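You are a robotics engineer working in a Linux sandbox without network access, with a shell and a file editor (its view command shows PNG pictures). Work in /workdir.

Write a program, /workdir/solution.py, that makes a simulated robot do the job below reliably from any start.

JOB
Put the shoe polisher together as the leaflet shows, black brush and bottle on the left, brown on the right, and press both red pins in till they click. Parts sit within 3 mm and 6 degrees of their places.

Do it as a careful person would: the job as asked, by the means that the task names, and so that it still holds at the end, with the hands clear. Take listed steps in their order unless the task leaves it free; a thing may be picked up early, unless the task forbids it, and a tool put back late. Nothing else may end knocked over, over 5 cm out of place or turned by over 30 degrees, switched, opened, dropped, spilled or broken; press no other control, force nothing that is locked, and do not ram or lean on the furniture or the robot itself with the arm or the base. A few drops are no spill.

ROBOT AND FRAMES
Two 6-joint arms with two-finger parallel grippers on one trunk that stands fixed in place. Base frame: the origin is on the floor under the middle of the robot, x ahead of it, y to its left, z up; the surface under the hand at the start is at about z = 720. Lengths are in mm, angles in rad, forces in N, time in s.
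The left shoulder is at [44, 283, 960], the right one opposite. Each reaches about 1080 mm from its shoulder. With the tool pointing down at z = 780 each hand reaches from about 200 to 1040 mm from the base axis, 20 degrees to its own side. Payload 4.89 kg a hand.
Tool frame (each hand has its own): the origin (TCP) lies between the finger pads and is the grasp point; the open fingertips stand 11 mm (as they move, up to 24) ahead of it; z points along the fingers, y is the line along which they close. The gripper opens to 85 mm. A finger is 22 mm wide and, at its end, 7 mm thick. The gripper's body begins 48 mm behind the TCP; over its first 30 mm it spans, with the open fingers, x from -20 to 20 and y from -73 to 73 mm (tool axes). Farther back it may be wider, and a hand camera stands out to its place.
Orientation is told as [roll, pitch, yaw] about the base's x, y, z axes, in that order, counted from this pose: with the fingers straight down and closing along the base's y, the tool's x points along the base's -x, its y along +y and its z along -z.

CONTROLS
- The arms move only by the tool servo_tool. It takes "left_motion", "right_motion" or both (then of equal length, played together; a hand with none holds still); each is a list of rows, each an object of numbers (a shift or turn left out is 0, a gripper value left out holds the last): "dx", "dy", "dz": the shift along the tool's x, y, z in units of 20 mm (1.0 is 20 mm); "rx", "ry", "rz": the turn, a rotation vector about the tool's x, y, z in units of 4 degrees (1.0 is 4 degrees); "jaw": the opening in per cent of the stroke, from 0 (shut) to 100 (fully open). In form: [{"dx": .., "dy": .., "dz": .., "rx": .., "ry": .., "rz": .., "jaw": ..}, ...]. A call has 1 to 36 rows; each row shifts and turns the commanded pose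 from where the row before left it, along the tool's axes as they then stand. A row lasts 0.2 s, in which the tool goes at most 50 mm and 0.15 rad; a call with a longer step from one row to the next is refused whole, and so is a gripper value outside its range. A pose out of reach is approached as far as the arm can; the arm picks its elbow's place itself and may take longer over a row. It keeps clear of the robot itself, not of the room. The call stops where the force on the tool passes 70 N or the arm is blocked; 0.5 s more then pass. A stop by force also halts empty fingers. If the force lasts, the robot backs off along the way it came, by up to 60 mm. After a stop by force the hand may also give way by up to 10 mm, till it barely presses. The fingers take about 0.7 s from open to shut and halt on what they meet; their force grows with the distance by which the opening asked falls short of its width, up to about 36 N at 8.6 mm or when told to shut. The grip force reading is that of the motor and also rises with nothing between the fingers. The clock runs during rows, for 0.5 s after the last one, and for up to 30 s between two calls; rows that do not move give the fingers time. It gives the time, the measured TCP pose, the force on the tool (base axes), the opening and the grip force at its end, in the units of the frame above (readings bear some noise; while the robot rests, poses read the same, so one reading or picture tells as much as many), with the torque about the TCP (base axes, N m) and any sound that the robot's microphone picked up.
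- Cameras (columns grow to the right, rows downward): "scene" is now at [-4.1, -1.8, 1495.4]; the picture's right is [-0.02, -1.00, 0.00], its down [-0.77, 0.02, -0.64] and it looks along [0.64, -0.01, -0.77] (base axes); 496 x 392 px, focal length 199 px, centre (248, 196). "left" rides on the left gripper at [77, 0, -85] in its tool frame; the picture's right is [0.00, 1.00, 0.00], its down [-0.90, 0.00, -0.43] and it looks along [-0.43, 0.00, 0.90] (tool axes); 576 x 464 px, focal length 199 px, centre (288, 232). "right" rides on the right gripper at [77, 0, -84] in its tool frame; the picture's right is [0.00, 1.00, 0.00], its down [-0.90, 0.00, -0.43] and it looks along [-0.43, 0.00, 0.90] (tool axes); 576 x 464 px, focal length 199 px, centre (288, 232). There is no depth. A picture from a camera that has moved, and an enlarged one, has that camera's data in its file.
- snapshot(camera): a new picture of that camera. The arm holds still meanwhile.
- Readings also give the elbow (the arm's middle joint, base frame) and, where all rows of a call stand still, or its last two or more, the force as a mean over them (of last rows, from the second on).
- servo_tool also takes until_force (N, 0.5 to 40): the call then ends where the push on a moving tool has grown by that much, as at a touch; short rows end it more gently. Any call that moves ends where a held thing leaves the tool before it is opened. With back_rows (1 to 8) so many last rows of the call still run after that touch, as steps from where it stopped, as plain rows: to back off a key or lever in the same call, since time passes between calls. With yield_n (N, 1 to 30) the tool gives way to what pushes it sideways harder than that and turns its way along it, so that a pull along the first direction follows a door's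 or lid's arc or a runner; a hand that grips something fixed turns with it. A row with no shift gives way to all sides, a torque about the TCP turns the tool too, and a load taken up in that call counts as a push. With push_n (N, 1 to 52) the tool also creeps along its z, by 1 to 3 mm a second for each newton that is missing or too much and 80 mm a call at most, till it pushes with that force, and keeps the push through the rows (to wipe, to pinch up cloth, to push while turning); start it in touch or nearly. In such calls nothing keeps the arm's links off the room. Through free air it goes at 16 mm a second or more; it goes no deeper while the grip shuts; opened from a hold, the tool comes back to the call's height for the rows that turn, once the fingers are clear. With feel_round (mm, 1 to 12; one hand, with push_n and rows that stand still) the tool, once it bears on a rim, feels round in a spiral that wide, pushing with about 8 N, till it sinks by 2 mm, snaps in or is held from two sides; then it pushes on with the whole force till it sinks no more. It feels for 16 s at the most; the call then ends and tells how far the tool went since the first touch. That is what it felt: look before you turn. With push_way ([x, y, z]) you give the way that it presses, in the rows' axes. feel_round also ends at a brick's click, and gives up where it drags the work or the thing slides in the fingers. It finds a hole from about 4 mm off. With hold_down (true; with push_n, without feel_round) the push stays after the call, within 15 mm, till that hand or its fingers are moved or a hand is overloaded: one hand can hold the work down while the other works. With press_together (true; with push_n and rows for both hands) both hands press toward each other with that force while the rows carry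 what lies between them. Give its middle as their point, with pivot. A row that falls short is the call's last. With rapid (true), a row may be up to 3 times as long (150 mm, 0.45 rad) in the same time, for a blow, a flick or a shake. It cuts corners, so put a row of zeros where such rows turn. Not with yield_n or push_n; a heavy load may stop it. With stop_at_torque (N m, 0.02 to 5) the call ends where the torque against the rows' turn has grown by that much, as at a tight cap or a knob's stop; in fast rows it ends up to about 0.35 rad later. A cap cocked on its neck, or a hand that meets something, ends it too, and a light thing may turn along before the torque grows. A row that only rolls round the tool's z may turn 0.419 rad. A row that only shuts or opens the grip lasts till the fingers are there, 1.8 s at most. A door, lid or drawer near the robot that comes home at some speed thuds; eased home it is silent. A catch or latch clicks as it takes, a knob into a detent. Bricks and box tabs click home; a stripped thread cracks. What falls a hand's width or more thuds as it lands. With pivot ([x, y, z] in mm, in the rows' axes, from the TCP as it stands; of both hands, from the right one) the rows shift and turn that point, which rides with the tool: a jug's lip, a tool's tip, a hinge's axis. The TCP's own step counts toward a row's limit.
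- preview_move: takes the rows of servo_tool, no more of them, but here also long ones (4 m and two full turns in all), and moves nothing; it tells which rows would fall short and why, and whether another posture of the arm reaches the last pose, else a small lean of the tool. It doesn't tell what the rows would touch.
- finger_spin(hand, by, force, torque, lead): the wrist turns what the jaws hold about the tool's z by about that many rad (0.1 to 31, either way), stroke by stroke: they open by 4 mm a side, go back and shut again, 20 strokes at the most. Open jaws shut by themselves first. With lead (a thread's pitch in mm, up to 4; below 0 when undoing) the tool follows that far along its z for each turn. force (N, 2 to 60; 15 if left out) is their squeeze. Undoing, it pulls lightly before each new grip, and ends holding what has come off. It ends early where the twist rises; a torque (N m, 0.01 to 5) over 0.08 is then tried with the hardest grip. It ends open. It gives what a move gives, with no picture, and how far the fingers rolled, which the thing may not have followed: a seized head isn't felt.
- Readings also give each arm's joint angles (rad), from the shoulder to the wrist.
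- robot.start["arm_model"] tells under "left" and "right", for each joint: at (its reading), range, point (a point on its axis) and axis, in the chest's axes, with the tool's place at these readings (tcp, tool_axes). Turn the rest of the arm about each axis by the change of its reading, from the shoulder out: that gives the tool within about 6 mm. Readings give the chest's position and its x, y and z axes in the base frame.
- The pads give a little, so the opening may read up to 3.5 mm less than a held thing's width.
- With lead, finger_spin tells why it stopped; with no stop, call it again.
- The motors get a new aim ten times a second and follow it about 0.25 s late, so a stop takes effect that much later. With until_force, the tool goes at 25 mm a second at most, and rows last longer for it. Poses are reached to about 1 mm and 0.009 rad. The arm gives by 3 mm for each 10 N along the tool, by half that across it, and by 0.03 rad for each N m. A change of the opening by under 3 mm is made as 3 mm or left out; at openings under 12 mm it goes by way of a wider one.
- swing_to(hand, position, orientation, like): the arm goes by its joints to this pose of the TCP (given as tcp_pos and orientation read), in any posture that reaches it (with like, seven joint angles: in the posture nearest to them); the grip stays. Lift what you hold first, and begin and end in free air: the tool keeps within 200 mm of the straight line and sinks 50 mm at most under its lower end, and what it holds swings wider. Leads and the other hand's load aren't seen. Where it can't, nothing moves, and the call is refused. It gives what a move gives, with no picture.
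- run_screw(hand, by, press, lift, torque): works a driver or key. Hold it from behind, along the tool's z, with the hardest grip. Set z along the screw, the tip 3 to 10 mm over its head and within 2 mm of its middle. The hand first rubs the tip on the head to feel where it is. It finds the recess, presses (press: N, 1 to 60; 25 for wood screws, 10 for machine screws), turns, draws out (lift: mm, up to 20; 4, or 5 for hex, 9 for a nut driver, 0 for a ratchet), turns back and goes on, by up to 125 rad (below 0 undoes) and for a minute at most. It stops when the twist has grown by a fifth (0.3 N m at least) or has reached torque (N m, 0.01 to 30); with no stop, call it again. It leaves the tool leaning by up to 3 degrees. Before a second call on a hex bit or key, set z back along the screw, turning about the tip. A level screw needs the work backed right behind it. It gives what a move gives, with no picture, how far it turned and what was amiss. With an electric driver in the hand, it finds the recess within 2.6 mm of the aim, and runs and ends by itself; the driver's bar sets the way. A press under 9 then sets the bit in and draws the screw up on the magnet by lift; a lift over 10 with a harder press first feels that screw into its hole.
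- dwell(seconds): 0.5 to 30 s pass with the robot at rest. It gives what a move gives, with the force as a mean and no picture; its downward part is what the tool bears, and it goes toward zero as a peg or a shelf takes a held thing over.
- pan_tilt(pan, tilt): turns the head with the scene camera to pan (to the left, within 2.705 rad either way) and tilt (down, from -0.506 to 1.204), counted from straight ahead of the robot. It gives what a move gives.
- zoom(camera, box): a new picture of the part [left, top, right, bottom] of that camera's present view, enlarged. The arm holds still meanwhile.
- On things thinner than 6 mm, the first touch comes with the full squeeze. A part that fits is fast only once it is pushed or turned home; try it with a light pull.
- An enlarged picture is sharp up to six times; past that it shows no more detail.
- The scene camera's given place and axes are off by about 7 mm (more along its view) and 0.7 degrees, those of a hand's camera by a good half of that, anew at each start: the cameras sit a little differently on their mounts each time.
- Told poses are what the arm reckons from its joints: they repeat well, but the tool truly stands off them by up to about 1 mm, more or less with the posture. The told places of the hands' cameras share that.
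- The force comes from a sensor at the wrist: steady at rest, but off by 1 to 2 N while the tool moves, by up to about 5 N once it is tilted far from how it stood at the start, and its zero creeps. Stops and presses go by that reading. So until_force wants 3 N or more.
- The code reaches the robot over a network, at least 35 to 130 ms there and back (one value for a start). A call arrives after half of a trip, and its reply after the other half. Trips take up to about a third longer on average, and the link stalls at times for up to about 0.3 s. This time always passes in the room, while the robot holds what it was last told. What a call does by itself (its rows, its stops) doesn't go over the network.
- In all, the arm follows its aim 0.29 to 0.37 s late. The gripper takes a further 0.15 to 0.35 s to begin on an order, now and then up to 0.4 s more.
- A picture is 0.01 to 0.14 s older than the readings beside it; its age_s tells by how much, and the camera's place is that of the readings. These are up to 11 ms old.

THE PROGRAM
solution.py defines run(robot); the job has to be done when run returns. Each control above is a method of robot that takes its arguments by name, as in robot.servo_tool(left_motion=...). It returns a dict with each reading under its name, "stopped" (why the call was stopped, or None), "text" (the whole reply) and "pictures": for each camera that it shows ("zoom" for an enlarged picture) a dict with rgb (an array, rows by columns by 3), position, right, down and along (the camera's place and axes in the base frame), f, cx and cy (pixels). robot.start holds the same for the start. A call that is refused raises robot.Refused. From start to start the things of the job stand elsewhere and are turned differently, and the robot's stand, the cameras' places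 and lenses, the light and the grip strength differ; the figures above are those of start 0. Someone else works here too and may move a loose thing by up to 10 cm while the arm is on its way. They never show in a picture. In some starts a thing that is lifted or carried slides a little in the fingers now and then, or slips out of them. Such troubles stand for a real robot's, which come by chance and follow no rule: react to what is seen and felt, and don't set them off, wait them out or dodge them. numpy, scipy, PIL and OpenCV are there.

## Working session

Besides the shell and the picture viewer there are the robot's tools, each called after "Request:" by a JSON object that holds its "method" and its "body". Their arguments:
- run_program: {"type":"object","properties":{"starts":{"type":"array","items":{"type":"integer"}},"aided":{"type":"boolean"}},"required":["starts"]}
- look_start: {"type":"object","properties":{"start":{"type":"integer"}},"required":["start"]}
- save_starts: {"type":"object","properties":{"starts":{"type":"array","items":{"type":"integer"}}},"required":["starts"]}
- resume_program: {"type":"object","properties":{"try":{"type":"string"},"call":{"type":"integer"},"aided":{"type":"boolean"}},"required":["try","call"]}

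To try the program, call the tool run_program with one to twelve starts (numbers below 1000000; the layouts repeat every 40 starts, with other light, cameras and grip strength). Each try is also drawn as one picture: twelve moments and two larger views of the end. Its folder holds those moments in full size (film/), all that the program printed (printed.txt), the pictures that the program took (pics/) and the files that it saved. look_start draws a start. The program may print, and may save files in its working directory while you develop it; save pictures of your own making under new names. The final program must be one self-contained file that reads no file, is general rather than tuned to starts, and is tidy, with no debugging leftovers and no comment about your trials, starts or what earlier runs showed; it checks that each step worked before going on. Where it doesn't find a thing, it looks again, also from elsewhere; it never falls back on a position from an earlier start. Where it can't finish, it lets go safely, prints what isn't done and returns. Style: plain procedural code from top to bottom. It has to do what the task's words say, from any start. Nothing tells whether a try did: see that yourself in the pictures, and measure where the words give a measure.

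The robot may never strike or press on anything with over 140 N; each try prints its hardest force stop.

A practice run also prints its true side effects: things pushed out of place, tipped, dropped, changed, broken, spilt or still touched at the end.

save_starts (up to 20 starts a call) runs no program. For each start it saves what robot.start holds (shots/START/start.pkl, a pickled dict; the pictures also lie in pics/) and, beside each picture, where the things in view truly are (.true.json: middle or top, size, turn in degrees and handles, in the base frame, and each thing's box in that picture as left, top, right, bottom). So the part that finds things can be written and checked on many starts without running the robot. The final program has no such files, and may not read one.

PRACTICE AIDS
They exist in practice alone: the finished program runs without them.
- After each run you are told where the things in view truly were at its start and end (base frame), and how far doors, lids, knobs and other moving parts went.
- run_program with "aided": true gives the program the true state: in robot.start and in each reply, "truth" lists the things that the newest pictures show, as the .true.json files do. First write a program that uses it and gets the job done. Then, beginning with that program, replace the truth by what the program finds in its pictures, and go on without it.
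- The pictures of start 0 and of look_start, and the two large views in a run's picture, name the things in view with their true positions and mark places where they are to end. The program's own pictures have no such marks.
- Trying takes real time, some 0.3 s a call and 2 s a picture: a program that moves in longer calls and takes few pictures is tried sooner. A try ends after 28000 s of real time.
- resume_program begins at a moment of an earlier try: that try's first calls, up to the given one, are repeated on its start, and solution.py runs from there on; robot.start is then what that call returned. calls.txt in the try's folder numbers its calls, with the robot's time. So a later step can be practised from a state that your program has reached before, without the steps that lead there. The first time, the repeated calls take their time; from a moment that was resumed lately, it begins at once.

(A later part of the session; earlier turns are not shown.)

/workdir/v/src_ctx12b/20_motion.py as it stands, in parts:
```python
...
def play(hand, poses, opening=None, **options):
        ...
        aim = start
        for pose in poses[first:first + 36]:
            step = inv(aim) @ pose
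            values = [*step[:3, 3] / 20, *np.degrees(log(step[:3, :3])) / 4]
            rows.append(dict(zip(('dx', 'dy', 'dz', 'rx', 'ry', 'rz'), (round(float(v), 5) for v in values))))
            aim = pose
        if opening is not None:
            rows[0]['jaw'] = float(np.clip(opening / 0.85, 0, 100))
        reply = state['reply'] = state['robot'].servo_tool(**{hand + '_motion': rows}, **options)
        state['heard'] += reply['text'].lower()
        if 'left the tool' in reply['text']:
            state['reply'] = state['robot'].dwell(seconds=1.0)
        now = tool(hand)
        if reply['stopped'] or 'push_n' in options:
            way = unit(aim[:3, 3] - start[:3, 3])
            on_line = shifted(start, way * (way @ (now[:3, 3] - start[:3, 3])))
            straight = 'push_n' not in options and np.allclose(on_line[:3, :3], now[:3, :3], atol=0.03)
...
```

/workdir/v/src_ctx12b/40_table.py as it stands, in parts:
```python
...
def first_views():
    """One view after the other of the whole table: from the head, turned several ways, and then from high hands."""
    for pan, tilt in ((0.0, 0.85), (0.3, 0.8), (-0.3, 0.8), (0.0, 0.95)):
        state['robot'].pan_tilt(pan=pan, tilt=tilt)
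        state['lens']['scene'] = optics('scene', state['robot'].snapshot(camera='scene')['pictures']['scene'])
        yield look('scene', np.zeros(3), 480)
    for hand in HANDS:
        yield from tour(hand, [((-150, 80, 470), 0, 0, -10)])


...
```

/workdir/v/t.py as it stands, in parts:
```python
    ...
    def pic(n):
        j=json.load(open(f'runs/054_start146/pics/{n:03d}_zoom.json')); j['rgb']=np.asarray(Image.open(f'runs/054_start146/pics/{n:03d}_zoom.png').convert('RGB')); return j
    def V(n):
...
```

Request:
{"method": "run_program", "body": {"starts": [160,162,205,169,173,186]}}

```text
start 160: the program ran to its end; ended at 1202 s after 585 calls; force stops 0; side effects: none; picture: runs/056_start160/film.png
truly, at the start (base frame, mm): metal flange middle [585.0, 220.0, 747.0], turned 0.0 degrees; black brush wheel middle [695.0, 265.0, 772.0], turned 0.0 degrees; yellow spacer middle [585.0, 320.0, 742.0], turned 180.0 degrees; felt buff middle [695.0, 332.0, 771.0], turned 0.0 degrees; metal flange middle [585.0, 270.0, 747.0], turned 0.0 degrees; green splash guard middle [719.0, 173.0, 789.0], turned -90.0 degrees; black cream bottle middle [459.0, 200.0, 766.0], turned 112.0 degrees; metal flange middle [585.0, -360.0, 747.0], turned 0.0 degrees; brown brush wheel middle [695.0, -406.0, 772.0], turned 0.0 degrees; yellow spacer middle [585.0, -460.0, 742.0], turned 180.0 degrees; felt buff middle [695.0, -472.0, 771.0], turned 0.0 degrees; metal flange middle [585.0, -410.0, 747.0], turned 0.0 degrees; green splash guard middle [703.0, -315.0, 736.0], turned 10.0 degrees; brown cream bottle middle [534.0, -320.0, 766.0], turned -96.0 degrees; red locking pin middle [502.0, 380.0, 731.0], turned -177.0 degrees; red locking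 pin middle [497.0, -440.0, 736.0], turned 18.0 degrees
truly, at the end (base frame, mm): metal flange middle [600.0, 8.0, 795.0], turned 0.0 degrees; black brush wheel middle [600.0, 27.0, 795.0], turned -180.0 degrees; yellow spacer middle [600.0, 50.0, 795.0], turned 0.0 degrees; felt buff middle [600.0, 69.0, 795.0], turned -180.0 degrees; metal flange middle [600.0, 84.0, 795.0], turned -180.0 degrees; green splash guard middle [636.0, 46.0, 803.0], turned -90.0 degrees; black cream bottle middle [600.0, -41.0, 844.0], turned 114.0 degrees; metal flange middle [600.0, -148.0, 795.0], turned -180.0 degrees; brown brush wheel middle [600.0, -167.0, 795.0], turned -180.0 degrees; yellow spacer middle [600.0, -190.0, 795.0], turned 0.0 degrees; felt buff middle [600.0, -209.0, 795.0], turned -180.0 degrees; metal flange middle [600.0, -224.0, 795.0], turned 0.0 degrees; green splash guard middle [636.0, -186.0, 803.0], turned -90.0 degrees; brown cream bottle middle [600.0, -98.0, 844.0], turned -116.0 degrees; red locking pin middle [600.0, 96.0, 799.0], turned 8.0 degrees; red locking pin middle [600.0, -237.0, 799.0], turned -133.0 degrees
The guard slipped out of the fingers.

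start 162: the program ran to its end; ended at 1296 s after 638 calls; force stops 0; side effects: none; picture: runs/056_start162/film.png
truly, at the start (base frame, mm): metal flange middle [685.0, 220.0, 747.0], turned 0.0 degrees; black brush wheel middle [795.0, 265.0, 772.0], turned 0.0 degrees; yellow spacer middle [685.0, 320.0, 742.0], turned 180.0 degrees; felt buff middle [795.0, 332.0, 771.0], turned 0.0 degrees; metal flange middle [685.0, 270.0, 747.0], turned 0.0 degrees; green splash guard middle [819.0, 173.0, 789.0], turned -90.0 degrees; black cream bottle middle [529.0, 171.0, 766.0], turned 147.0 degrees; metal flange middle [685.0, -360.0, 747.0], turned 0.0 degrees; brown brush wheel middle [795.0, -405.0, 772.0], turned 0.0 degrees; yellow spacer middle [685.0, -460.0, 742.0], turned 180.0 degrees; felt buff middle [795.0, -472.0, 771.0], turned 0.0 degrees; metal flange middle [685.0, -410.0, 747.0], turned 0.0 degrees; green splash guard middle [819.0, -313.0, 789.0], turned -90.0 degrees; brown cream bottle middle [645.0, -299.0, 766.0], turned -48.0 degrees; red locking pin middle [597.0, 330.0, 736.0], turned -81.0 degrees; red locking pin middle [604.0, -384.0, 736.0], turned 151.0 degrees
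truly, at the end (base frame, mm): metal flange middle [700.0, 8.0, 795.0], turned 0.0 degrees; black brush wheel middle [700.0, 27.0, 795.0], turned -180.0 degrees; yellow spacer middle [700.0, 50.0, 795.0], turned 180.0 degrees; felt buff middle [700.0, 69.0, 795.0], turned 180.0 degrees; metal flange middle [700.0, 84.0, 795.0], turned 180.0 degrees; green splash guard middle [736.0, 45.0, 803.0], turned -90.0 degrees; black cream bottle middle [701.0, -42.0, 844.0], turned 151.0 degrees; metal flange middle [700.0, -148.0, 795.0], turned 180.0 degrees; brown brush wheel middle [700.0, -167.0, 795.0], turned 180.0 degrees; yellow spacer middle [700.0, -190.0, 795.0], turned 0.0 degrees; felt buff middle [700.0, -209.0, 795.0], turned 0.0 degrees; metal flange middle [700.0, -224.0, 795.0], turned 0.0 degrees; green splash guard middle [736.0, -186.0, 803.0], turned -90.0 degrees; brown cream bottle middle [700.0, -99.0, 844.0], turned -43.0 degrees; red locking pin middle [700.0, 96.0, 799.0], turned -136.0 degrees; red locking pin middle [700.0, -237.0, 799.0], turned -105.0 degrees

start 205: the program ran to its end; ended at 1126 s after 545 calls; force stops 0; side effects: none; picture: runs/056_start205/film.png
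truly, at the start (base frame, mm): metal flange middle [735.0, 370.0, 747.0], turned 0.0 degrees; black brush wheel middle [845.0, 415.0, 772.0], turned 0.0 degrees; yellow spacer middle [735.0, 470.0, 742.0], turned 180.0 degrees; felt buff middle [845.0, 482.0, 771.0], turned 1.0 degrees; metal flange middle [735.0, 420.0, 747.0], turned 0.0 degrees; green splash guard middle [860.0, 210.0, 752.0], turned -117.0 degrees; black cream bottle middle [630.0, 287.0, 766.0], turned 13.0 degrees; metal flange middle [735.0, -210.0, 747.0], turned 0.0 degrees; brown brush wheel middle [845.0, -255.0, 772.0], turned 0.0 degrees; yellow spacer middle [735.0, -310.0, 742.0], turned 180.0 degrees; felt buff middle [845.0, -322.0, 771.0], turned 1.0 degrees; metal flange middle [735.0, -260.0, 747.0], turned 0.0 degrees; green splash guard middle [869.0, -163.0, 789.0], turned -90.0 degrees; brown cream bottle middle [725.0, -171.0, 766.0], turned 101.0 degrees; red locking pin middle [588.0, 425.0, 736.0], turned 34.0 degrees; red locking pin middle [616.0, -225.0, 736.0], turned 13.0 degrees
truly, at the end (base frame, mm): metal flange middle [750.0, 158.0, 795.0], turned -180.0 degrees; black brush wheel middle [750.0, 177.0, 795.0], turned 0.0 degrees; felt buff middle [750.0, 219.0, 795.0], turned 180.0 degrees; metal flange middle [750.0, 234.0, 795.0], turned 0.0 degrees; green splash guard middle [786.0, 196.0, 803.0], turned -90.0 degrees; black cream bottle middle [750.0, 108.0, 844.0], turned 17.0 degrees; metal flange middle [750.0, 2.0, 795.0], turned -180.0 degrees; brown brush wheel middle [750.0, -17.0, 795.0], turned 180.0 degrees; yellow spacer middle [750.0, -40.0, 795.0], turned -180.0 degrees; felt buff middle [750.0, -59.0, 795.0], turned 0.0 degrees; metal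 flange middle [750.0, -74.0, 795.0], turned 0.0 degrees; green splash guard middle [786.0, -36.0, 803.0], turned -90.0 degrees; brown cream bottle middle [751.0, 51.0, 844.0], turned 103.0 degrees; red locking pin middle [750.0, 246.0, 799.0], turned 68.0 degrees; red locking pin middle [750.0, -87.0, 799.0], turned -136.0 degrees

start 169: the program ran to its end; ended at 1225 s after 622 calls; force stops 0; side effects: none; picture: runs/056_start169/film.png
truly, at the start (base frame, mm): metal flange middle [735.0, 320.0, 747.0], turned 0.0 degrees; black brush wheel middle [845.0, 365.0, 772.0], turned 0.0 degrees; yellow spacer middle [735.0, 420.0, 742.0], turned 180.0 degrees; felt buff middle [845.0, 432.0, 771.0], turned 1.0 degrees; metal flange middle [735.0, 370.0, 747.0], turned 0.0 degrees; green splash guard middle [905.0, 238.0, 731.0], turned 87.0 degrees; black cream bottle middle [636.0, 245.0, 766.0], turned -173.0 degrees; metal flange middle [735.0, -260.0, 747.0], turned 0.0 degrees; brown brush wheel middle [845.0, -305.0, 772.0], turned 0.0 degrees; yellow spacer middle [735.0, -360.0, 742.0], turned 180.0 degrees; felt buff middle [845.0, -372.0, 771.0], turned 1.0 degrees; metal flange middle [735.0, -310.0, 747.0], turned 0.0 degrees; green splash guard middle [869.0, -213.0, 789.0], turned -90.0 degrees; brown cream bottle middle [654.0, -190.0, 766.0], turned -175.0 degrees; red locking pin middle [640.0, 328.0, 736.0], turned 93.0 degrees; red locking pin middle [649.0, -352.0, 736.0], turned -8.0 degrees
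truly, at the end (base frame, mm): metal flange middle [750.0, 108.0, 795.0], turned 0.0 degrees; black brush wheel middle [750.0, 127.0, 795.0], turned -180.0 degrees; yellow spacer middle [750.0, 150.0, 795.0], turned 0.0 degrees; felt buff middle [750.0, 169.0, 795.0], turned -180.0 degrees; metal flange middle [750.0, 184.0, 795.0], turned -180.0 degrees; green splash guard middle [786.0, 145.0, 803.0], turned -90.0 degrees; black cream bottle middle [750.0, 58.0, 844.0], turned -168.0 degrees; metal flange middle [750.0, -48.0, 795.0], turned -180.0 degrees; brown brush wheel middle [750.0, -67.0, 795.0], turned -180.0 degrees; yellow spacer middle [750.0, -90.0, 795.0], turned -180.0 degrees; felt buff middle [750.0, -109.0, 795.0], turned -180.0 degrees; metal flange middle [750.0, -124.0, 795.0], turned -180.0 degrees; green splash guard middle [786.0, -86.0, 803.0], turned -90.0 degrees; brown cream bottle middle [750.0, 2.0, 844.0], turned -176.0 degrees; red locking pin middle [750.0, 196.0, 799.0], turned 100.0 degrees; red locking pin middle [750.0, -137.0, 799.0], turned -73.0 degrees
The buff slipped out of the fingers.

start 173: the program ran to its end; ended at 1154 s after 568 calls; force stops 0; side effects: none; picture: runs/056_start173/film.png
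truly, at the start (base frame, mm): metal flange middle [585.0, 170.0, 747.0], turned 0.0 degrees; black brush wheel middle [695.0, 215.0, 772.0], turned 0.0 degrees; yellow spacer middle [585.0, 270.0, 742.0], turned 180.0 degrees; felt buff middle [695.0, 282.0, 771.0], turned 1.0 degrees; metal flange middle [585.0, 220.0, 747.0], turned 0.0 degrees; green splash guard middle [741.0, 73.0, 732.0], turned -83.0 degrees; black cream bottle middle [431.0, 115.0, 766.0], turned -147.0 degrees; metal flange middle [585.0, -410.0, 747.0], turned 0.0 degrees; brown brush wheel middle [695.0, -455.0, 772.0], turned 0.0 degrees; yellow spacer middle [585.0, -510.0, 742.0], turned 180.0 degrees; felt buff middle [695.0, -522.0, 771.0], turned 1.0 degrees; metal flange middle [585.0, -460.0, 747.0], turned 0.0 degrees; green splash guard middle [719.0, -363.0, 789.0], turned -90.0 degrees; brown cream bottle middle [459.0, -274.0, 766.0], turned 4.0 degrees; red locking pin middle [469.0, 203.0, 736.0], turned 56.0 degrees; red locking pin middle [462.0, -466.0, 736.0], turned 38.0 degrees
truly, at the end (base frame, mm): metal flange middle [600.0, -42.0, 795.0], turned 0.0 degrees; black brush wheel middle [600.0, -23.0, 795.0], turned 0.0 degrees; yellow spacer middle [600.0, 0.0, 795.0], turned 180.0 degrees; felt buff middle [600.0, 19.0, 795.0], turned 180.0 degrees; metal flange middle [600.0, 34.0, 795.0], turned 180.0 degrees; green splash guard middle [636.0, -4.0, 803.0], turned -90.0 degrees; black cream bottle middle [600.0, -91.0, 844.0], turned -151.0 degrees; metal flange middle [600.0, -198.0, 795.0], turned 180.0 degrees; brown brush wheel middle [600.0, -217.0, 795.0], turned 180.0 degrees; yellow spacer middle [600.0, -240.0, 795.0], turned 0.0 degrees;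 felt buff middle [600.0, -259.0, 795.0], turned 180.0 degrees; metal flange middle [600.0, -274.0, 795.0], turned 180.0 degrees; green splash guard middle [636.0, -236.0, 803.0], turned -90.0 degrees; brown cream bottle middle [600.0, -149.0, 844.0], turned 1.0 degrees; red locking pin middle [600.0, 47.0, 799.0], turned 73.0 degrees; red locking pin middle [600.0, -286.0, 799.0], turned -134.0 degrees

start 186: the program ran to its end; ended at 773 s after 361 calls; force stops 0; side effects: none; picture: runs/056_start186/film.png
truly, at the start (base frame, mm): metal flange middle [735.0, 370.0, 747.0], turned 0.0 degrees; black brush wheel middle [845.0, 415.0, 772.0], turned 0.0 degrees; yellow spacer middle [735.0, 470.0, 742.0], turned 180.0 degrees; felt buff middle [845.0, 482.0, 771.0], turned -1.0 degrees; metal flange middle [735.0, 420.0, 747.0], turned 0.0 degrees; green splash guard middle [872.0, 346.0, 736.0], turned 103.0 degrees; black cream bottle middle [662.0, 296.0, 766.0], turned 63.0 degrees; metal flange middle [735.0, -210.0, 747.0], turned 0.0 degrees; brown brush wheel middle [845.0, -255.0, 772.0], turned 0.0 degrees; yellow spacer middle [735.0, -310.0, 742.0], turned 180.0 degrees; felt buff middle [845.0, -322.0, 771.0], turned -1.0 degrees; metal flange middle [735.0, -260.0, 747.0], turned 0.0 degrees; green splash guard middle [906.0, -128.0, 731.0], turned 79.0 degrees; brown cream bottle middle [642.0, -177.0, 766.0], turned -156.0 degrees; red locking pin middle [609.0, 486.0, 736.0], turned 79.0 degrees; red locking pin middle [627.0, -260.0, 736.0], turned -4.0 degrees
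truly, at the end (base frame, mm): metal flange middle [750.0, 158.0, 795.0], turned 0.0 degrees; black brush wheel middle [845.0, 443.0, 771.0], turned -102.0 degrees; yellow spacer middle [735.0, 470.0, 742.0], turned 180.0 degrees; felt buff middle [845.0, 492.0, 772.0], turned -90.0 degrees; metal flange middle [735.0, 420.0, 747.0], turned 0.0 degrees; green splash guard middle [612.0, 139.0, 736.0], turned 180.0 degrees; black cream bottle middle [662.0, 296.0, 766.0], turned 63.0 degrees; metal flange middle [750.0, 2.0, 795.0], turned 0.0 degrees; brown brush wheel middle [845.0, -255.0, 772.0], turned 0.0 degrees; yellow spacer middle [735.0, -310.0, 742.0], turned 180.0 degrees; felt buff middle [845.0, -322.0, 771.0], turned -1.0 degrees; metal flange middle [735.0, -260.0, 747.0], turned 0.0 degrees; green splash guard middle [610.0, -42.0, 736.0], turned 0.0 degrees; brown cream bottle middle [642.0, -177.0, 766.0], turned -156.0 degrees; red locking pin middle [609.0, 486.0, 736.0], turned 79.0 degrees; red locking pin middle [627.0, -260.0, 736.0], turned -4.0 degrees
The black brush slipped out of the fingers.
Not done: the black brush on the left is not fitted.
Not done: the brown brush on the right is not fitted.
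Not done: the spacer on the left is not fitted.
Not done: the spacer on the right is not fitted.
Not done: the buff on the left is not fitted.
Not done: the buff on the right is not fitted.
Not done: the flange on the left is not fitted.
Not done: the flange on the right is not fitted.
Not done: the pin on the left is not fitted.
Not done: the pin on the right is not fitted.
Not done: the black bottle on the left is not fitted.
Not done: the brown bottle on the right is not fitted.
Not done: the guard on the left is not fitted.
Not done: the guard on the right is not fitted.
```

```bash
cd /workdir; r=runs/056_start186; awk '{print $4}' $r/calls.txt | tr '\n' ' ' | sed 's/servo_tool/S/g; s/zoom/z/g; s/pan_tilt/P/g; s/snapshot/n/g; s/dwell/D/g' | tr -d ' ' | fold -w 100; echo; cat dev/pm.py; ls $r/pics | grep png | sed 's/_zoom.png//' | tr '\n' ' '
```

```text
SSPnzSzzSzzSzzSzzSzzSSzzSSSSSSzzSzzSzzSzzSzzSSzzSSSSSzzzzzzzSzSzSSSSSSSzzSSSSSSzSzSzzzSzSzSSSSSSSzzS
SSSSSzSzSzzzSzSzSSSSSSDSSSzzzSzSzSzSzSzSzSzzzzzzSzSzSzSzSzSSzSzSzSzSzSzzzzzzSSzSzSSSSSSSSSSSzSzSzSzS
zSzzzSzSzSzSzSzSzSzzzSzSzSSSSSSSSSSSzSzSzSzSzSzzzSzSzSzSzzzSzSzSzSzzzSzSzSzSzzzSzSzSzSzSzSSzSzSzSzSz
zzzzzSzSzSzSzSzSSzSzSzSzSzSzzzzzzSzSzSzSzSzSSzSzSzSzSzSzzzzzz
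"""pm.py RUN FROM TO cols scale [step]: montage of a run's own pictures"""
import sys, glob, os, json, cv2, numpy as np
d=glob.glob(f'/workdir/runs/{sys.argv[1]}*/')[0]
fs=[f for f in sorted(glob.glob(d+'pics/*.png'), key=lambda f:int(os.path.basename(f).split('_')[0])) if int(sys.argv[2])<=int(os.path.basename(f).split('_')[0])<=int(sys.argv[3])]
fs=fs[::int(sys.argv[6]) if len(sys.argv)>6 else 1]
cols=int(sys.argv[4]); s=float(sys.argv[5]); W,H=int(576*s),int(464*s)
out=np.zeros((H*((len(fs)+cols-1)//cols),W*cols,3),np.uint8)
for k,f in enumerate(fs):
    im=cv2.resize(cv2.imread(f),(W,H),interpolation=cv2.INTER_AREA)
    cv2.putText(im,os.path.basename(f).split('_')[0],(3,14),0,0.5,(0,255,255),1)
    out[k//cols*H:k//cols*H+H,k%cols*W:k%cols*W+W]=im
cv2.imwrite('/workdir/v/a.png',out); print(len(fs))
000_left.png 000_right.png 000_scene.png 005_scene.png 006 008 009 012 013 015 016 019 020 022 023 027 028 038 039 042 043 045 046 049 050 052 053 057 058 067 068 069 070 071 073 074 076 079 088 089 098 101 103 104 105 108 110 119 120 129 131 133 134 135 138 140 152 153 154 156 159 161 163 166 168 170 171 172 173 175 176 178 180 182 184 187 190 192 194 197 199 201 202 203 204 206 207 210 212 225 227 229 232 234 236 237 238 240 243 245 247 249 252 254 255 256 258 260 273 275 277 280 282 284 285 286 288 290 293 295 296 297 299 301 303 306 307 308 310 312 314 316 317 318 321 323 325 327 329 332 334 336 339 341 342 343 344 345 346 348 350 352 354 357 360 362 364 366 368 370 371 372 373 375 376 378 380 382 384 386 389 391 393 395 398 400 401 402 403 404 405 
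```

View /workdir/runs/056_start186/film.png

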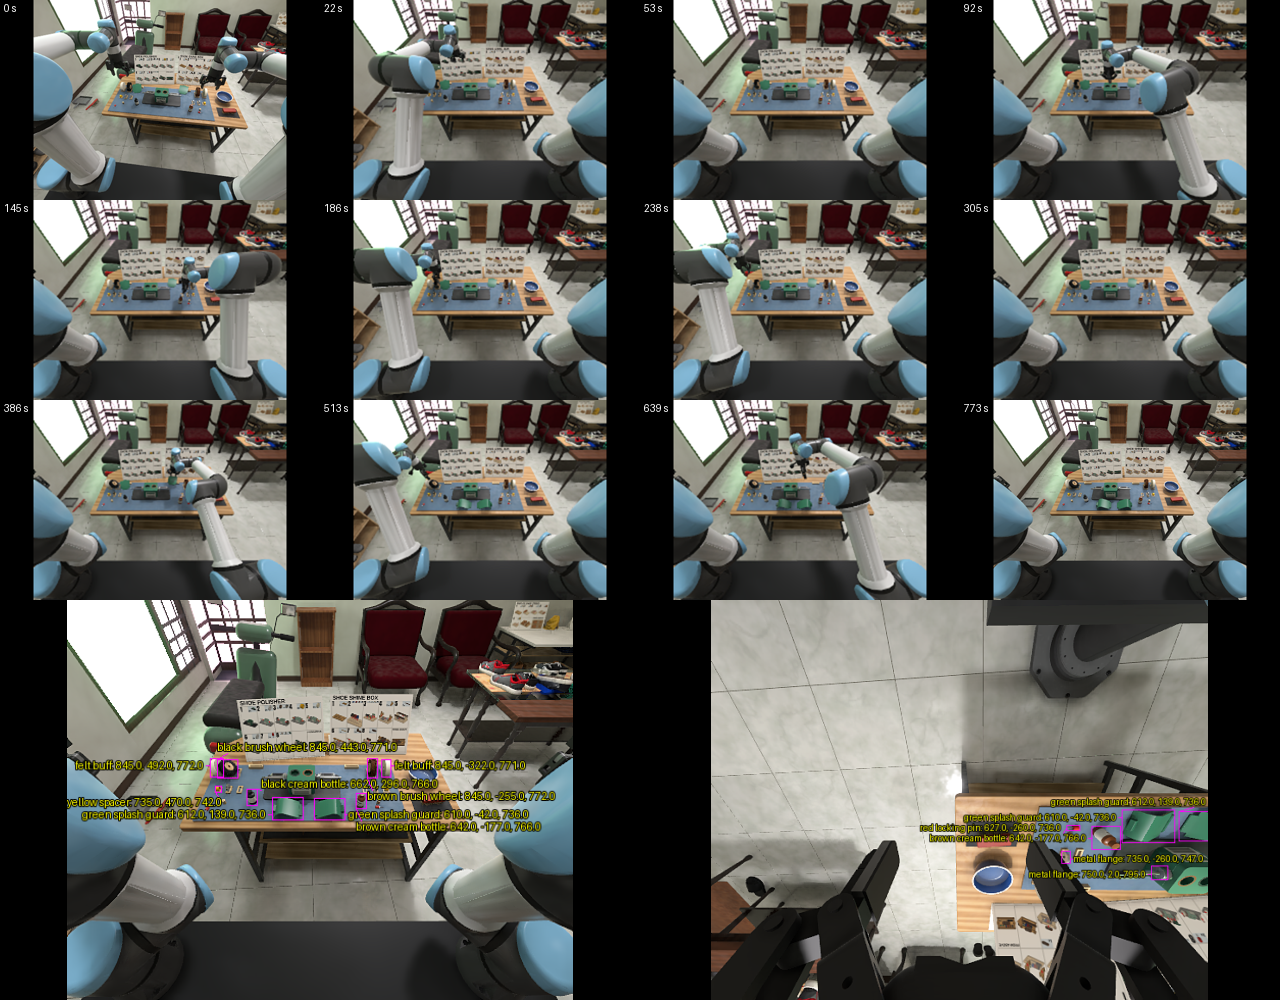

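```bash
cd /workdir; python3 dev/pm.py 056_start186 138 187 5 0.62
```

```text
22
```

View /workdir/v/a.png

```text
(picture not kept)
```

```bash
cd /workdir; cat src/15_shapes.py
```

```text
# ---------------------------------------------------------------- shapes

# Ranges of log(red / green), log(blue / green) and log(brightness) in a picture that is balanced on the mat.
COLOURS = {
    'green': ((-3, -0.2), (-1, -0.03), (-4, 2)),
    'red': ((0.75, 4), (-0.6, 0.3), (-2, 2)),
    'yellow': ((-0.05, 0.45), (-4, -0.55), (-1.2, 2)),
    'black': ((-0.3, 0.2), (-0.3, 0.2), (-5, -0.75)),
    'grey': ((-0.12, 0.12), (-0.15, 0.09), (-2.5, 0.1)),
    'brown': ((0.32, 0.8), (-0.9, -0.15), (-3, 0.1)),
    'white': ((-0.11, 0.12), (-0.27, 0.03), (-0.5, 2)),
    'wood': ((0.01, 0.24), (-0.42, -0.1), (-1.3, 2)),
    'blue': ((-2, -0.2), (0.27, 2), (-3, 2)),
    'metal': ((-0.12, 0.11), (-0.18, 0.1), (-0.6, 2)),
}
MAT_COLOUR = vec(95, 115, 135)
# Marks for how well a shape fits the pictures.
FAIR, SURE = 0.5, 0.68
SLAB_ANGLES = np.radians(np.arange(0, 180, 15))
SLABS = np.vstack([np.c_[np.cos(SLAB_ANGLES), np.sin(SLAB_ANGLES), 0 * SLAB_ANGLES], Z])
SPOKES = np.array([turn(Z, angle) @ X + sign * Z for angle in range(15, 360, 30) for sign in (1, -1)])
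ALONG_Y = turn(X, -90)


def block(centre, half, colour='black', radius=0.0, axes=np.eye(3)):
    """A box rounded about its z. One without height is only a line drawn on a face."""
    return {'pose': frame(centre, axes), 'half': vec(*half), 'radius': radius, 'colour': list(COLOURS).index(colour)}


def rod(low, high, radius, colour='black', base=np.eye(4)):
    return block(apply(base, Z * (low + high) / 2), (radius, radius, abs(high - low) / 2), colour, radius, base[:3, :3])


def outline(piece, spacing):
    """Points round a block's waist with their outward normals and the length that each stands for."""
    radius, core = piece['radius'], piece['half'][:2] - piece['radius']
    rows = []
    for quarter in range(4):
        normal = turn(Z, 90 * quarter)[:2, 0]
        ahead = vec(-normal[1], normal[0])
        length = 2 * abs(core @ ahead)
        count = int(np.ceil(length / spacing - 0.3)) + (length > 1)
        rows += [[*(normal * (abs(core @ normal) + radius) + ahead * length * ((k + 0.5) / count - 0.5)),
                  *normal, length / count] for k in range(count)]
        count = int(np.ceil(1.57 * radius / spacing)) + 2 * (radius > 0)
        for k in range(count):
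            spoke = turn(Z, 90 * (quarter + (k + 0.5) / count))[:2, 0]
            rows.append([*(core * (normal + ahead) + radius * spoke), *spoke, 1.57 * radius / count])
    rows = np.array(rows)
    return np.c_[rows[:, :2], 0 * rows[:, 0]], np.c_[rows[:, 2:4], 0 * rows[:, 0]], rows[:, 4]


def levels(half, spacing):
    count = int(np.ceil(2 * half / spacing))
    return (np.arange(count) + 0.5) * 2 * half / max(count, 1) - half


def block_edges(piece, spacing):
    """Rows of point, tangent and the normals of the two faces that meet there."""
    height = piece['half'][2]
    points, normals, _ = outline(piece, spacing if height else spacing / 2)
    up = np.tile(Z, (len(points), 1))
    tangents = np.cross(up, normals)
    if height == 0:
        return np.stack([points, tangents, up, up], 1)
    rows = [np.stack([points + sign * height * up, tangents, normals, sign * up], 1) for sign in (1, -1)]
    radius, core = piece['radius'], piece['half'] - piece['radius']
    sweep = 10 if radius else 90
    for angle in np.arange(sweep / 2, 360, sweep):
        spoke, before, after = (turn(Z, angle + part * sweep)[:, 0] for part in (0, -0.5, 0.5))
        rows += [[[core * np.sign(spoke) + radius * spoke + Z * z, Z, before, after]] for z in levels(height, spacing)]
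    return np.vstack(rows)


def block_skin(piece, spacing):
    """Surface points, their normals and the area that each stands for."""
    (points, normals, lengths), half = outline(piece, spacing), piece['half']
    heights = levels(half[2], spacing)
    rows = [np.c_[points + Z * z, normals, lengths * 2 * half[2] / len(heights)] for z in heights]
    face = np.array([[x, y, 0] for x in levels(half[0], spacing) for y in levels(half[1], spacing)])
    area = 4 * half[0] * half[1] / len(face)
    face = face[np.linalg.norm(np.maximum(abs(face[:, :2]) - half[:2] + piece['radius'], 0), axis=1) <= piece['radius']]
    rows += [np.c_[face + sign * half[2] * Z, np.tile([0, 0, sign, area], (len(face), 1))] for sign in (1, -1)]
    return np.vstack(rows)


def solids(blocks, pose=np.eye(4)):
    """Each block as the space between 13 pairs of planes."""
    blocks = [piece for piece in blocks if piece['half'][2] > 0]
    places = np.array([pose @ piece['pose'] for piece in blocks])
    half = np.array([piece['half'] for piece in blocks])
    radius = np.array([[piece['radius']] for piece in blocks])
    axes = places[:, :3, :3].transpose(0, 2, 1)
    corners = (half - radius * (1, 1, 0))[:, None] * np.sign(SPOKES) + radius[:, None] * SPOKES * (1, 1, 0)
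    return {'centre': places[:, :3, 3], 'normals': SLABS @ axes, 'support': (half - radius) @ abs(SLABS).T + radius,
            'corners': corners @ axes + places[:, None, :3, 3], 'size': np.linalg.norm(half, axis=1)}


def join(groups):
    return {key: np.concatenate([group[key] for group in groups]) for key in groups[0]}


def slab_distance(across):
    side, end = across[..., :-1].max(-1), across[..., -1]
    return np.where((side > 0) & (end > 0), np.hypot(side, end), np.maximum(side, end))


def distances(group, points):
    """How far each point is from each solid; below zero inside."""
    offsets = np.einsum('nkj,nj->nk', group['normals'], group['centre'])
    across = (points @ group['normals'].reshape(-1, 3).T).reshape(len(points), *offsets.shape) - offsets
    return slab_distance(abs(across) - group['support'])


def distance(group, points):
    return distances(group, points).min(1)


def cloud(points):
    """Points in small bunches, for a quick test against solids."""
    bunches = [points]
    while len(bunches[0]) > 40:
        bunches = [half for bunch in bunches
                   for half in np.array_split(bunch[np.argsort(bunch[:, np.ptp(bunch, axis=0).argmax()])], 2)]
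    bunches = np.array([np.resize(bunch, bunches[0].shape) for bunch in bunches])
    middles = (bunches.max(1) + bunches.min(1)) / 2
    return {'bunches': bunches, 'middles': middles, 'radii': np.linalg.norm(bunches - middles[:, None], axis=2).max(1)}


def clearance(group, points, pose, within):
    """The least distance of a cloud at a pose from the solids, but no more than `within`."""
    middles = apply(pose, points['middles'])
    near = (cdist(middles, group['centre']) - points['radii'][:, None]).min(0) < group['size'] + within
    group = {key: values[near] for key, values in group.items()}
    bunch, solid = np.nonzero(distances(group, middles) - points['radii'][:, None] < within)
    offsets = apply(pose, points['bunches'][bunch]) - group['centre'][solid, None]
    across = abs(offsets @ group['normals'][solid].transpose(0, 2, 1)) - group['support'][solid, None]
    return float(slab_distance(across).min(initial=within))


def hidden(group, points, eye):
    """Which points lie behind a solid as seen from the eye."""
    rays, centres = points - eye, group['centre'] - eye
    closest = np.clip(rays @ centres.T / (rays ** 2).sum(1)[:, None], 0, 1)[..., None] * rays[:, None]
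    ray, solid = np.nonzero(np.linalg.norm(closest - centres, axis=2) < group['size'])
    normals = group['normals'][solid]
    pace = np.einsum('nkj,nj->nk', normals, rays[ray])
    pace = np.where(abs(pace) < 1e-6, 1e-6, pace)
    middle, half = np.einsum('nkj,nj->nk', normals, centres[solid]) / pace, (group['support'][solid] - 0.4) / abs(pace)
    enter, leave = (middle - half).max(1), (middle + half).min(1)
    return np.bincount(ray, (leave > enter) & (enter < 1) & (enter > 0), len(points)) > 0


def shape(blocks, spacing, rests=(np.eye(3),), bevel=0.0, **facts):
    """What looking and planning need to know of a thing made of blocks; rests are the ways it can lie.

    It is told by the colours of its first `telltale` blocks, may stand turned by `sway` degrees either way,
    and counts as found from the mark `least` on. A fit from a good guess has a `lead` over the others.
    """
    edges, skin = [], []
    for piece in blocks:
        others = [other for other in blocks if other is not piece and other['half'][2] > 0]
        axes, flat = piece['pose'][:3, :3], piece['half'][2] == 0
        rows = block_edges(piece, spacing) @ axes.T
        rows[:, 0] += piece['pose'][:3, 3]
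        edges.append(rows[distance(solids(others), rows[:, 0]) > 1.1] if others and not flat else rows)
        if not flat:
            rows = block_skin(piece, spacing)
            rows = np.c_[apply(piece['pose'], rows[:, :3]), rows[:, 3:6] @ axes.T, rows[:, 6],
                         np.full(len(rows), piece['colour'])]
            skin.append(rows[distance(solids(others), rows[:, :3]) > 0.1] if others else rows)
    edges, skin = np.vstack(edges), np.vstack(skin)
    hull = np.vstack([edges[:, 0], skin[:, :3]])
    edges[:, 0] -= bevel * (edges[:, 2] + edges[:, 3]) * ((edges[:, 2] * edges[:, 3]).sum(1) < 0.5)[:, None]
    rng = np.random.default_rng(0)
    return {'telltale': 1, 'sway': 180, 'least': FAIR, 'lead': 0.04, **facts,
            'blocks': blocks, 'edges': edges, 'skin': skin,
            'hull': hull[ConvexHull(hull).vertices], 'cloud': cloud(hull),
            'few edges': rng.permutation(edges)[:250].astype(np.float32),
            'few skin': rng.permutation(skin)[:170].astype(np.float32),
            'rests': [frame(-Z * (hull @ axes[2]).min(), axes) for axes in rests],
            'size': np.linalg.norm(hull, axis=1).max()}


# The polisher's own frame, as it stands at first, is the job's: origin on the mat under its middle, y along the shaft.
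SHAFT_HEIGHT, COLLAR, SHAFT_END = 66.0, 74.0, 179.5
PIN_HOLE, WELL, SOCKET = vec(0, 166.5, 71.8), vec(0, 29, 96.1), vec(62, 116, 30)
GUARD_MIDDLE = vec(-24, 0, 61)
MAT = block((-10, 0, -4.5), (180, 450, 4.5))
PLATE = block((0, 0, 6), (80, 175, 6), 'grey', 18)
TABLE = block((0, 0, -59), (1500, 1500, 50))


def ring_shape(radius, thickness, colour, spacing, foot, hub=0):
    half, faces = thickness / 2, [frame(axes=turn(X, angle)) for angle in (0, 180)]
    blocks = [rod(-half, half, radius, colour)] + [rod(-half - 0.2, half + 0.2, hub, 'wood')] * (hub > 0)
    blocks += [rod(half, half, circle, base=face) for face in faces for circle in (6.3, hub) if circle]
    return shape(blocks, spacing, (ALONG_Y, np.eye(3)), 0.25, kind='ring', radius=radius, thickness=thickness,
                 foot=foot, lead=0.25 if hub else 0.04)


def cradle(form, pose):
    """The wooden frame round the foot of a ring that stands on its rim, as a list of solids."""
    if form['kind'] != 'ring' or abs(pose[2, 2]) > 0.5 or pose[2, 3] > form['radius'] + 5:
        return []
    ahead = unit(np.cross(pose[:3, 2], Z))
    return [solids([block((*pose[:2, 3], form['foot'][2]), form['foot'], axes=np.c_[ahead, np.cross(Z, ahead), Z])])]


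def bottle_shape(colour):
    low, high = -23.5, 7.2
    body = [rod(-37, low, 17, colour), rod(low, high, 17, 'white'), rod(high, 16, 17, colour)]
    cap, label_edges = rod(16, 37.5, 10, colour), [rod(low, low, 17), rod(high, high, 17)]
    return shape([*body, cap, *label_edges], 7, (np.eye(3), ALONG_Y), 0.25, kind='bottle', telltale=2)


def guard_shape():
    bends = np.array([[0, 0, 18], [0, 0, 86], [-7.5, 0, 99], [-22, 0, 106], [-52.3, 0, 106]]) - GUARD_MIDDLE
    plates = [block((a + b) / 2, (1.8, 43.8, np.linalg.norm(b - a) / 2), 'green', axes=swing(Z, unit(b - a)))
              for a, b in zip(bends, bends[1:])]
    return shape(plates + [block(vec(0, 0, 9) - GUARD_MIDDLE, (4, 30, 9), 'green'),
                           block(vec(-38.3, 0, 114.6) - GUARD_MIDDLE, (7, 18, 7), 'green')], 10,
                 (turn(Y, -65), np.eye(3), turn(Y, 90), turn(X, 90), turn(X, -90)), kind='guard')


def polisher_shape():
    blocks = [block((0, 0, 54), (55, 60, 42), 'green', 15), PLATE]
    for side in (1, -1):
        shaft = frame(Z * SHAFT_HEIGHT, turn(X, -90 * side))
        blocks += [rod(60, 63, 20, 'metal', shaft), rod(63, COLLAR, 13, 'metal', shaft),
                   rod(COLLAR, SHAFT_END - 3, 6, 'metal', shaft), rod(SHAFT_END, SHAFT_END, 3.3, base=shaft),
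                   block(SOCKET * (1, side, 0) + Z * 21, (10.8, 36.8, 9), 'metal'),
                   block(SOCKET * (1, side, 1), (4.5, 30.5, 0)), rod(0, 0, 2.4, base=frame(PIN_HOLE * (1, side, 1))),
                   rod(0, 0, 17.5, base=frame(WELL * (1, side, 1))), rod(0, 0, 23, base=frame(WELL * (1, side, 1)))]
    return shape(blocks, 11, kind='polisher', sway=40, least=0.42)


def gripper_shape(opening):
    """The hand in its tool frame, as blocks."""
    tip, inner = fingertip(opening), opening / 2
    blocks = [block((0, 0, -75), (20, 42, 27)), rod(-250, -102, 39), block((82, 0, -101), (18, 15, 17)),
              block((45, 0, -108), (20, 15, 8)), block((-42, 0, -103), (13, 20, 19))]
    for side in (1, -1):
        blocks += [block((0, side * (inner + 3.5), tip - 18.75), (11, 3.5, 18.75)),
                   block((0, side * (inner + 10.2), tip - 22), (11, 3.3, 16)),
                   block((0, side * (inner + 17), tip - 48), (15, 14, 10)),
                   block((0, side * (inner / 4 + 53), -62 - inner / 2), (12, 12, 12)),
                   block((0, side * (inner / 2 + 36), tip / 2 - 74), (19.5, 15 + inner / 8, tip / 2 + 16))]
    return blocks


def fingertip(opening):
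    """How far the fingertips stand ahead of the TCP."""
    return np.sqrt(57.15 ** 2 - (opening / 2 - 5.2) ** 2) - 32.3


SHAPES = {
    'polisher': polisher_shape(),
    'flange': ring_shape(19, 8, 'metal', 5, (23, 11, 5)),
    'black brush': ring_shape(44.5, 30, 'black', 8, (35, 22, 5), 22),
    'brown brush': ring_shape(44.5, 30, 'brown', 8, (35, 22, 5), 22),
    'spacer': ring_shape(13, 16, 'yellow', 5, (17, 15, 3)),
    'buff': ring_shape(43, 22, 'white', 8, (34, 18, 4)),
    'pin': shape([rod(-8, 8, 7, 'red'), rod(-27.5, -8, 1.75, 'metal')], 3, (ALONG_Y, turn(X, 180)), 0.25, kind='pin'),
    'black bottle': bottle_shape('black'),
    'brown bottle': bottle_shape('brown'),
    'guard': guard_shape(),
    'post': shape([rod(-11, 11, 7.5, 'wood'), rod(11, 11, 2.4)], 4, kind='fixture'),
    'stand': shape([block((0, 0, 0), (10.5, 36.5, 8), 'wood'), block((0, 0, 8), (4.7, 30.7, 0))], 7, kind='fixture'),
    'bowl': shape([rod(0, 25, 64, 'blue'), rod(-25, 0, 52, 'blue')], 14, kind='fixture', least=0.3),
    'nail brush': shape([block((0, 0, 12), (18, 50, 8), 'red', 5), block((0, 0, -8), (15, 46, 12))], 10,
                        kind='fixture'),
    'leaflet': shape([block((0, 0, 0), (152, 210, 1.5), 'white')], 24, (turn(Y, -60),), kind='fixture', sway=20),
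}
```

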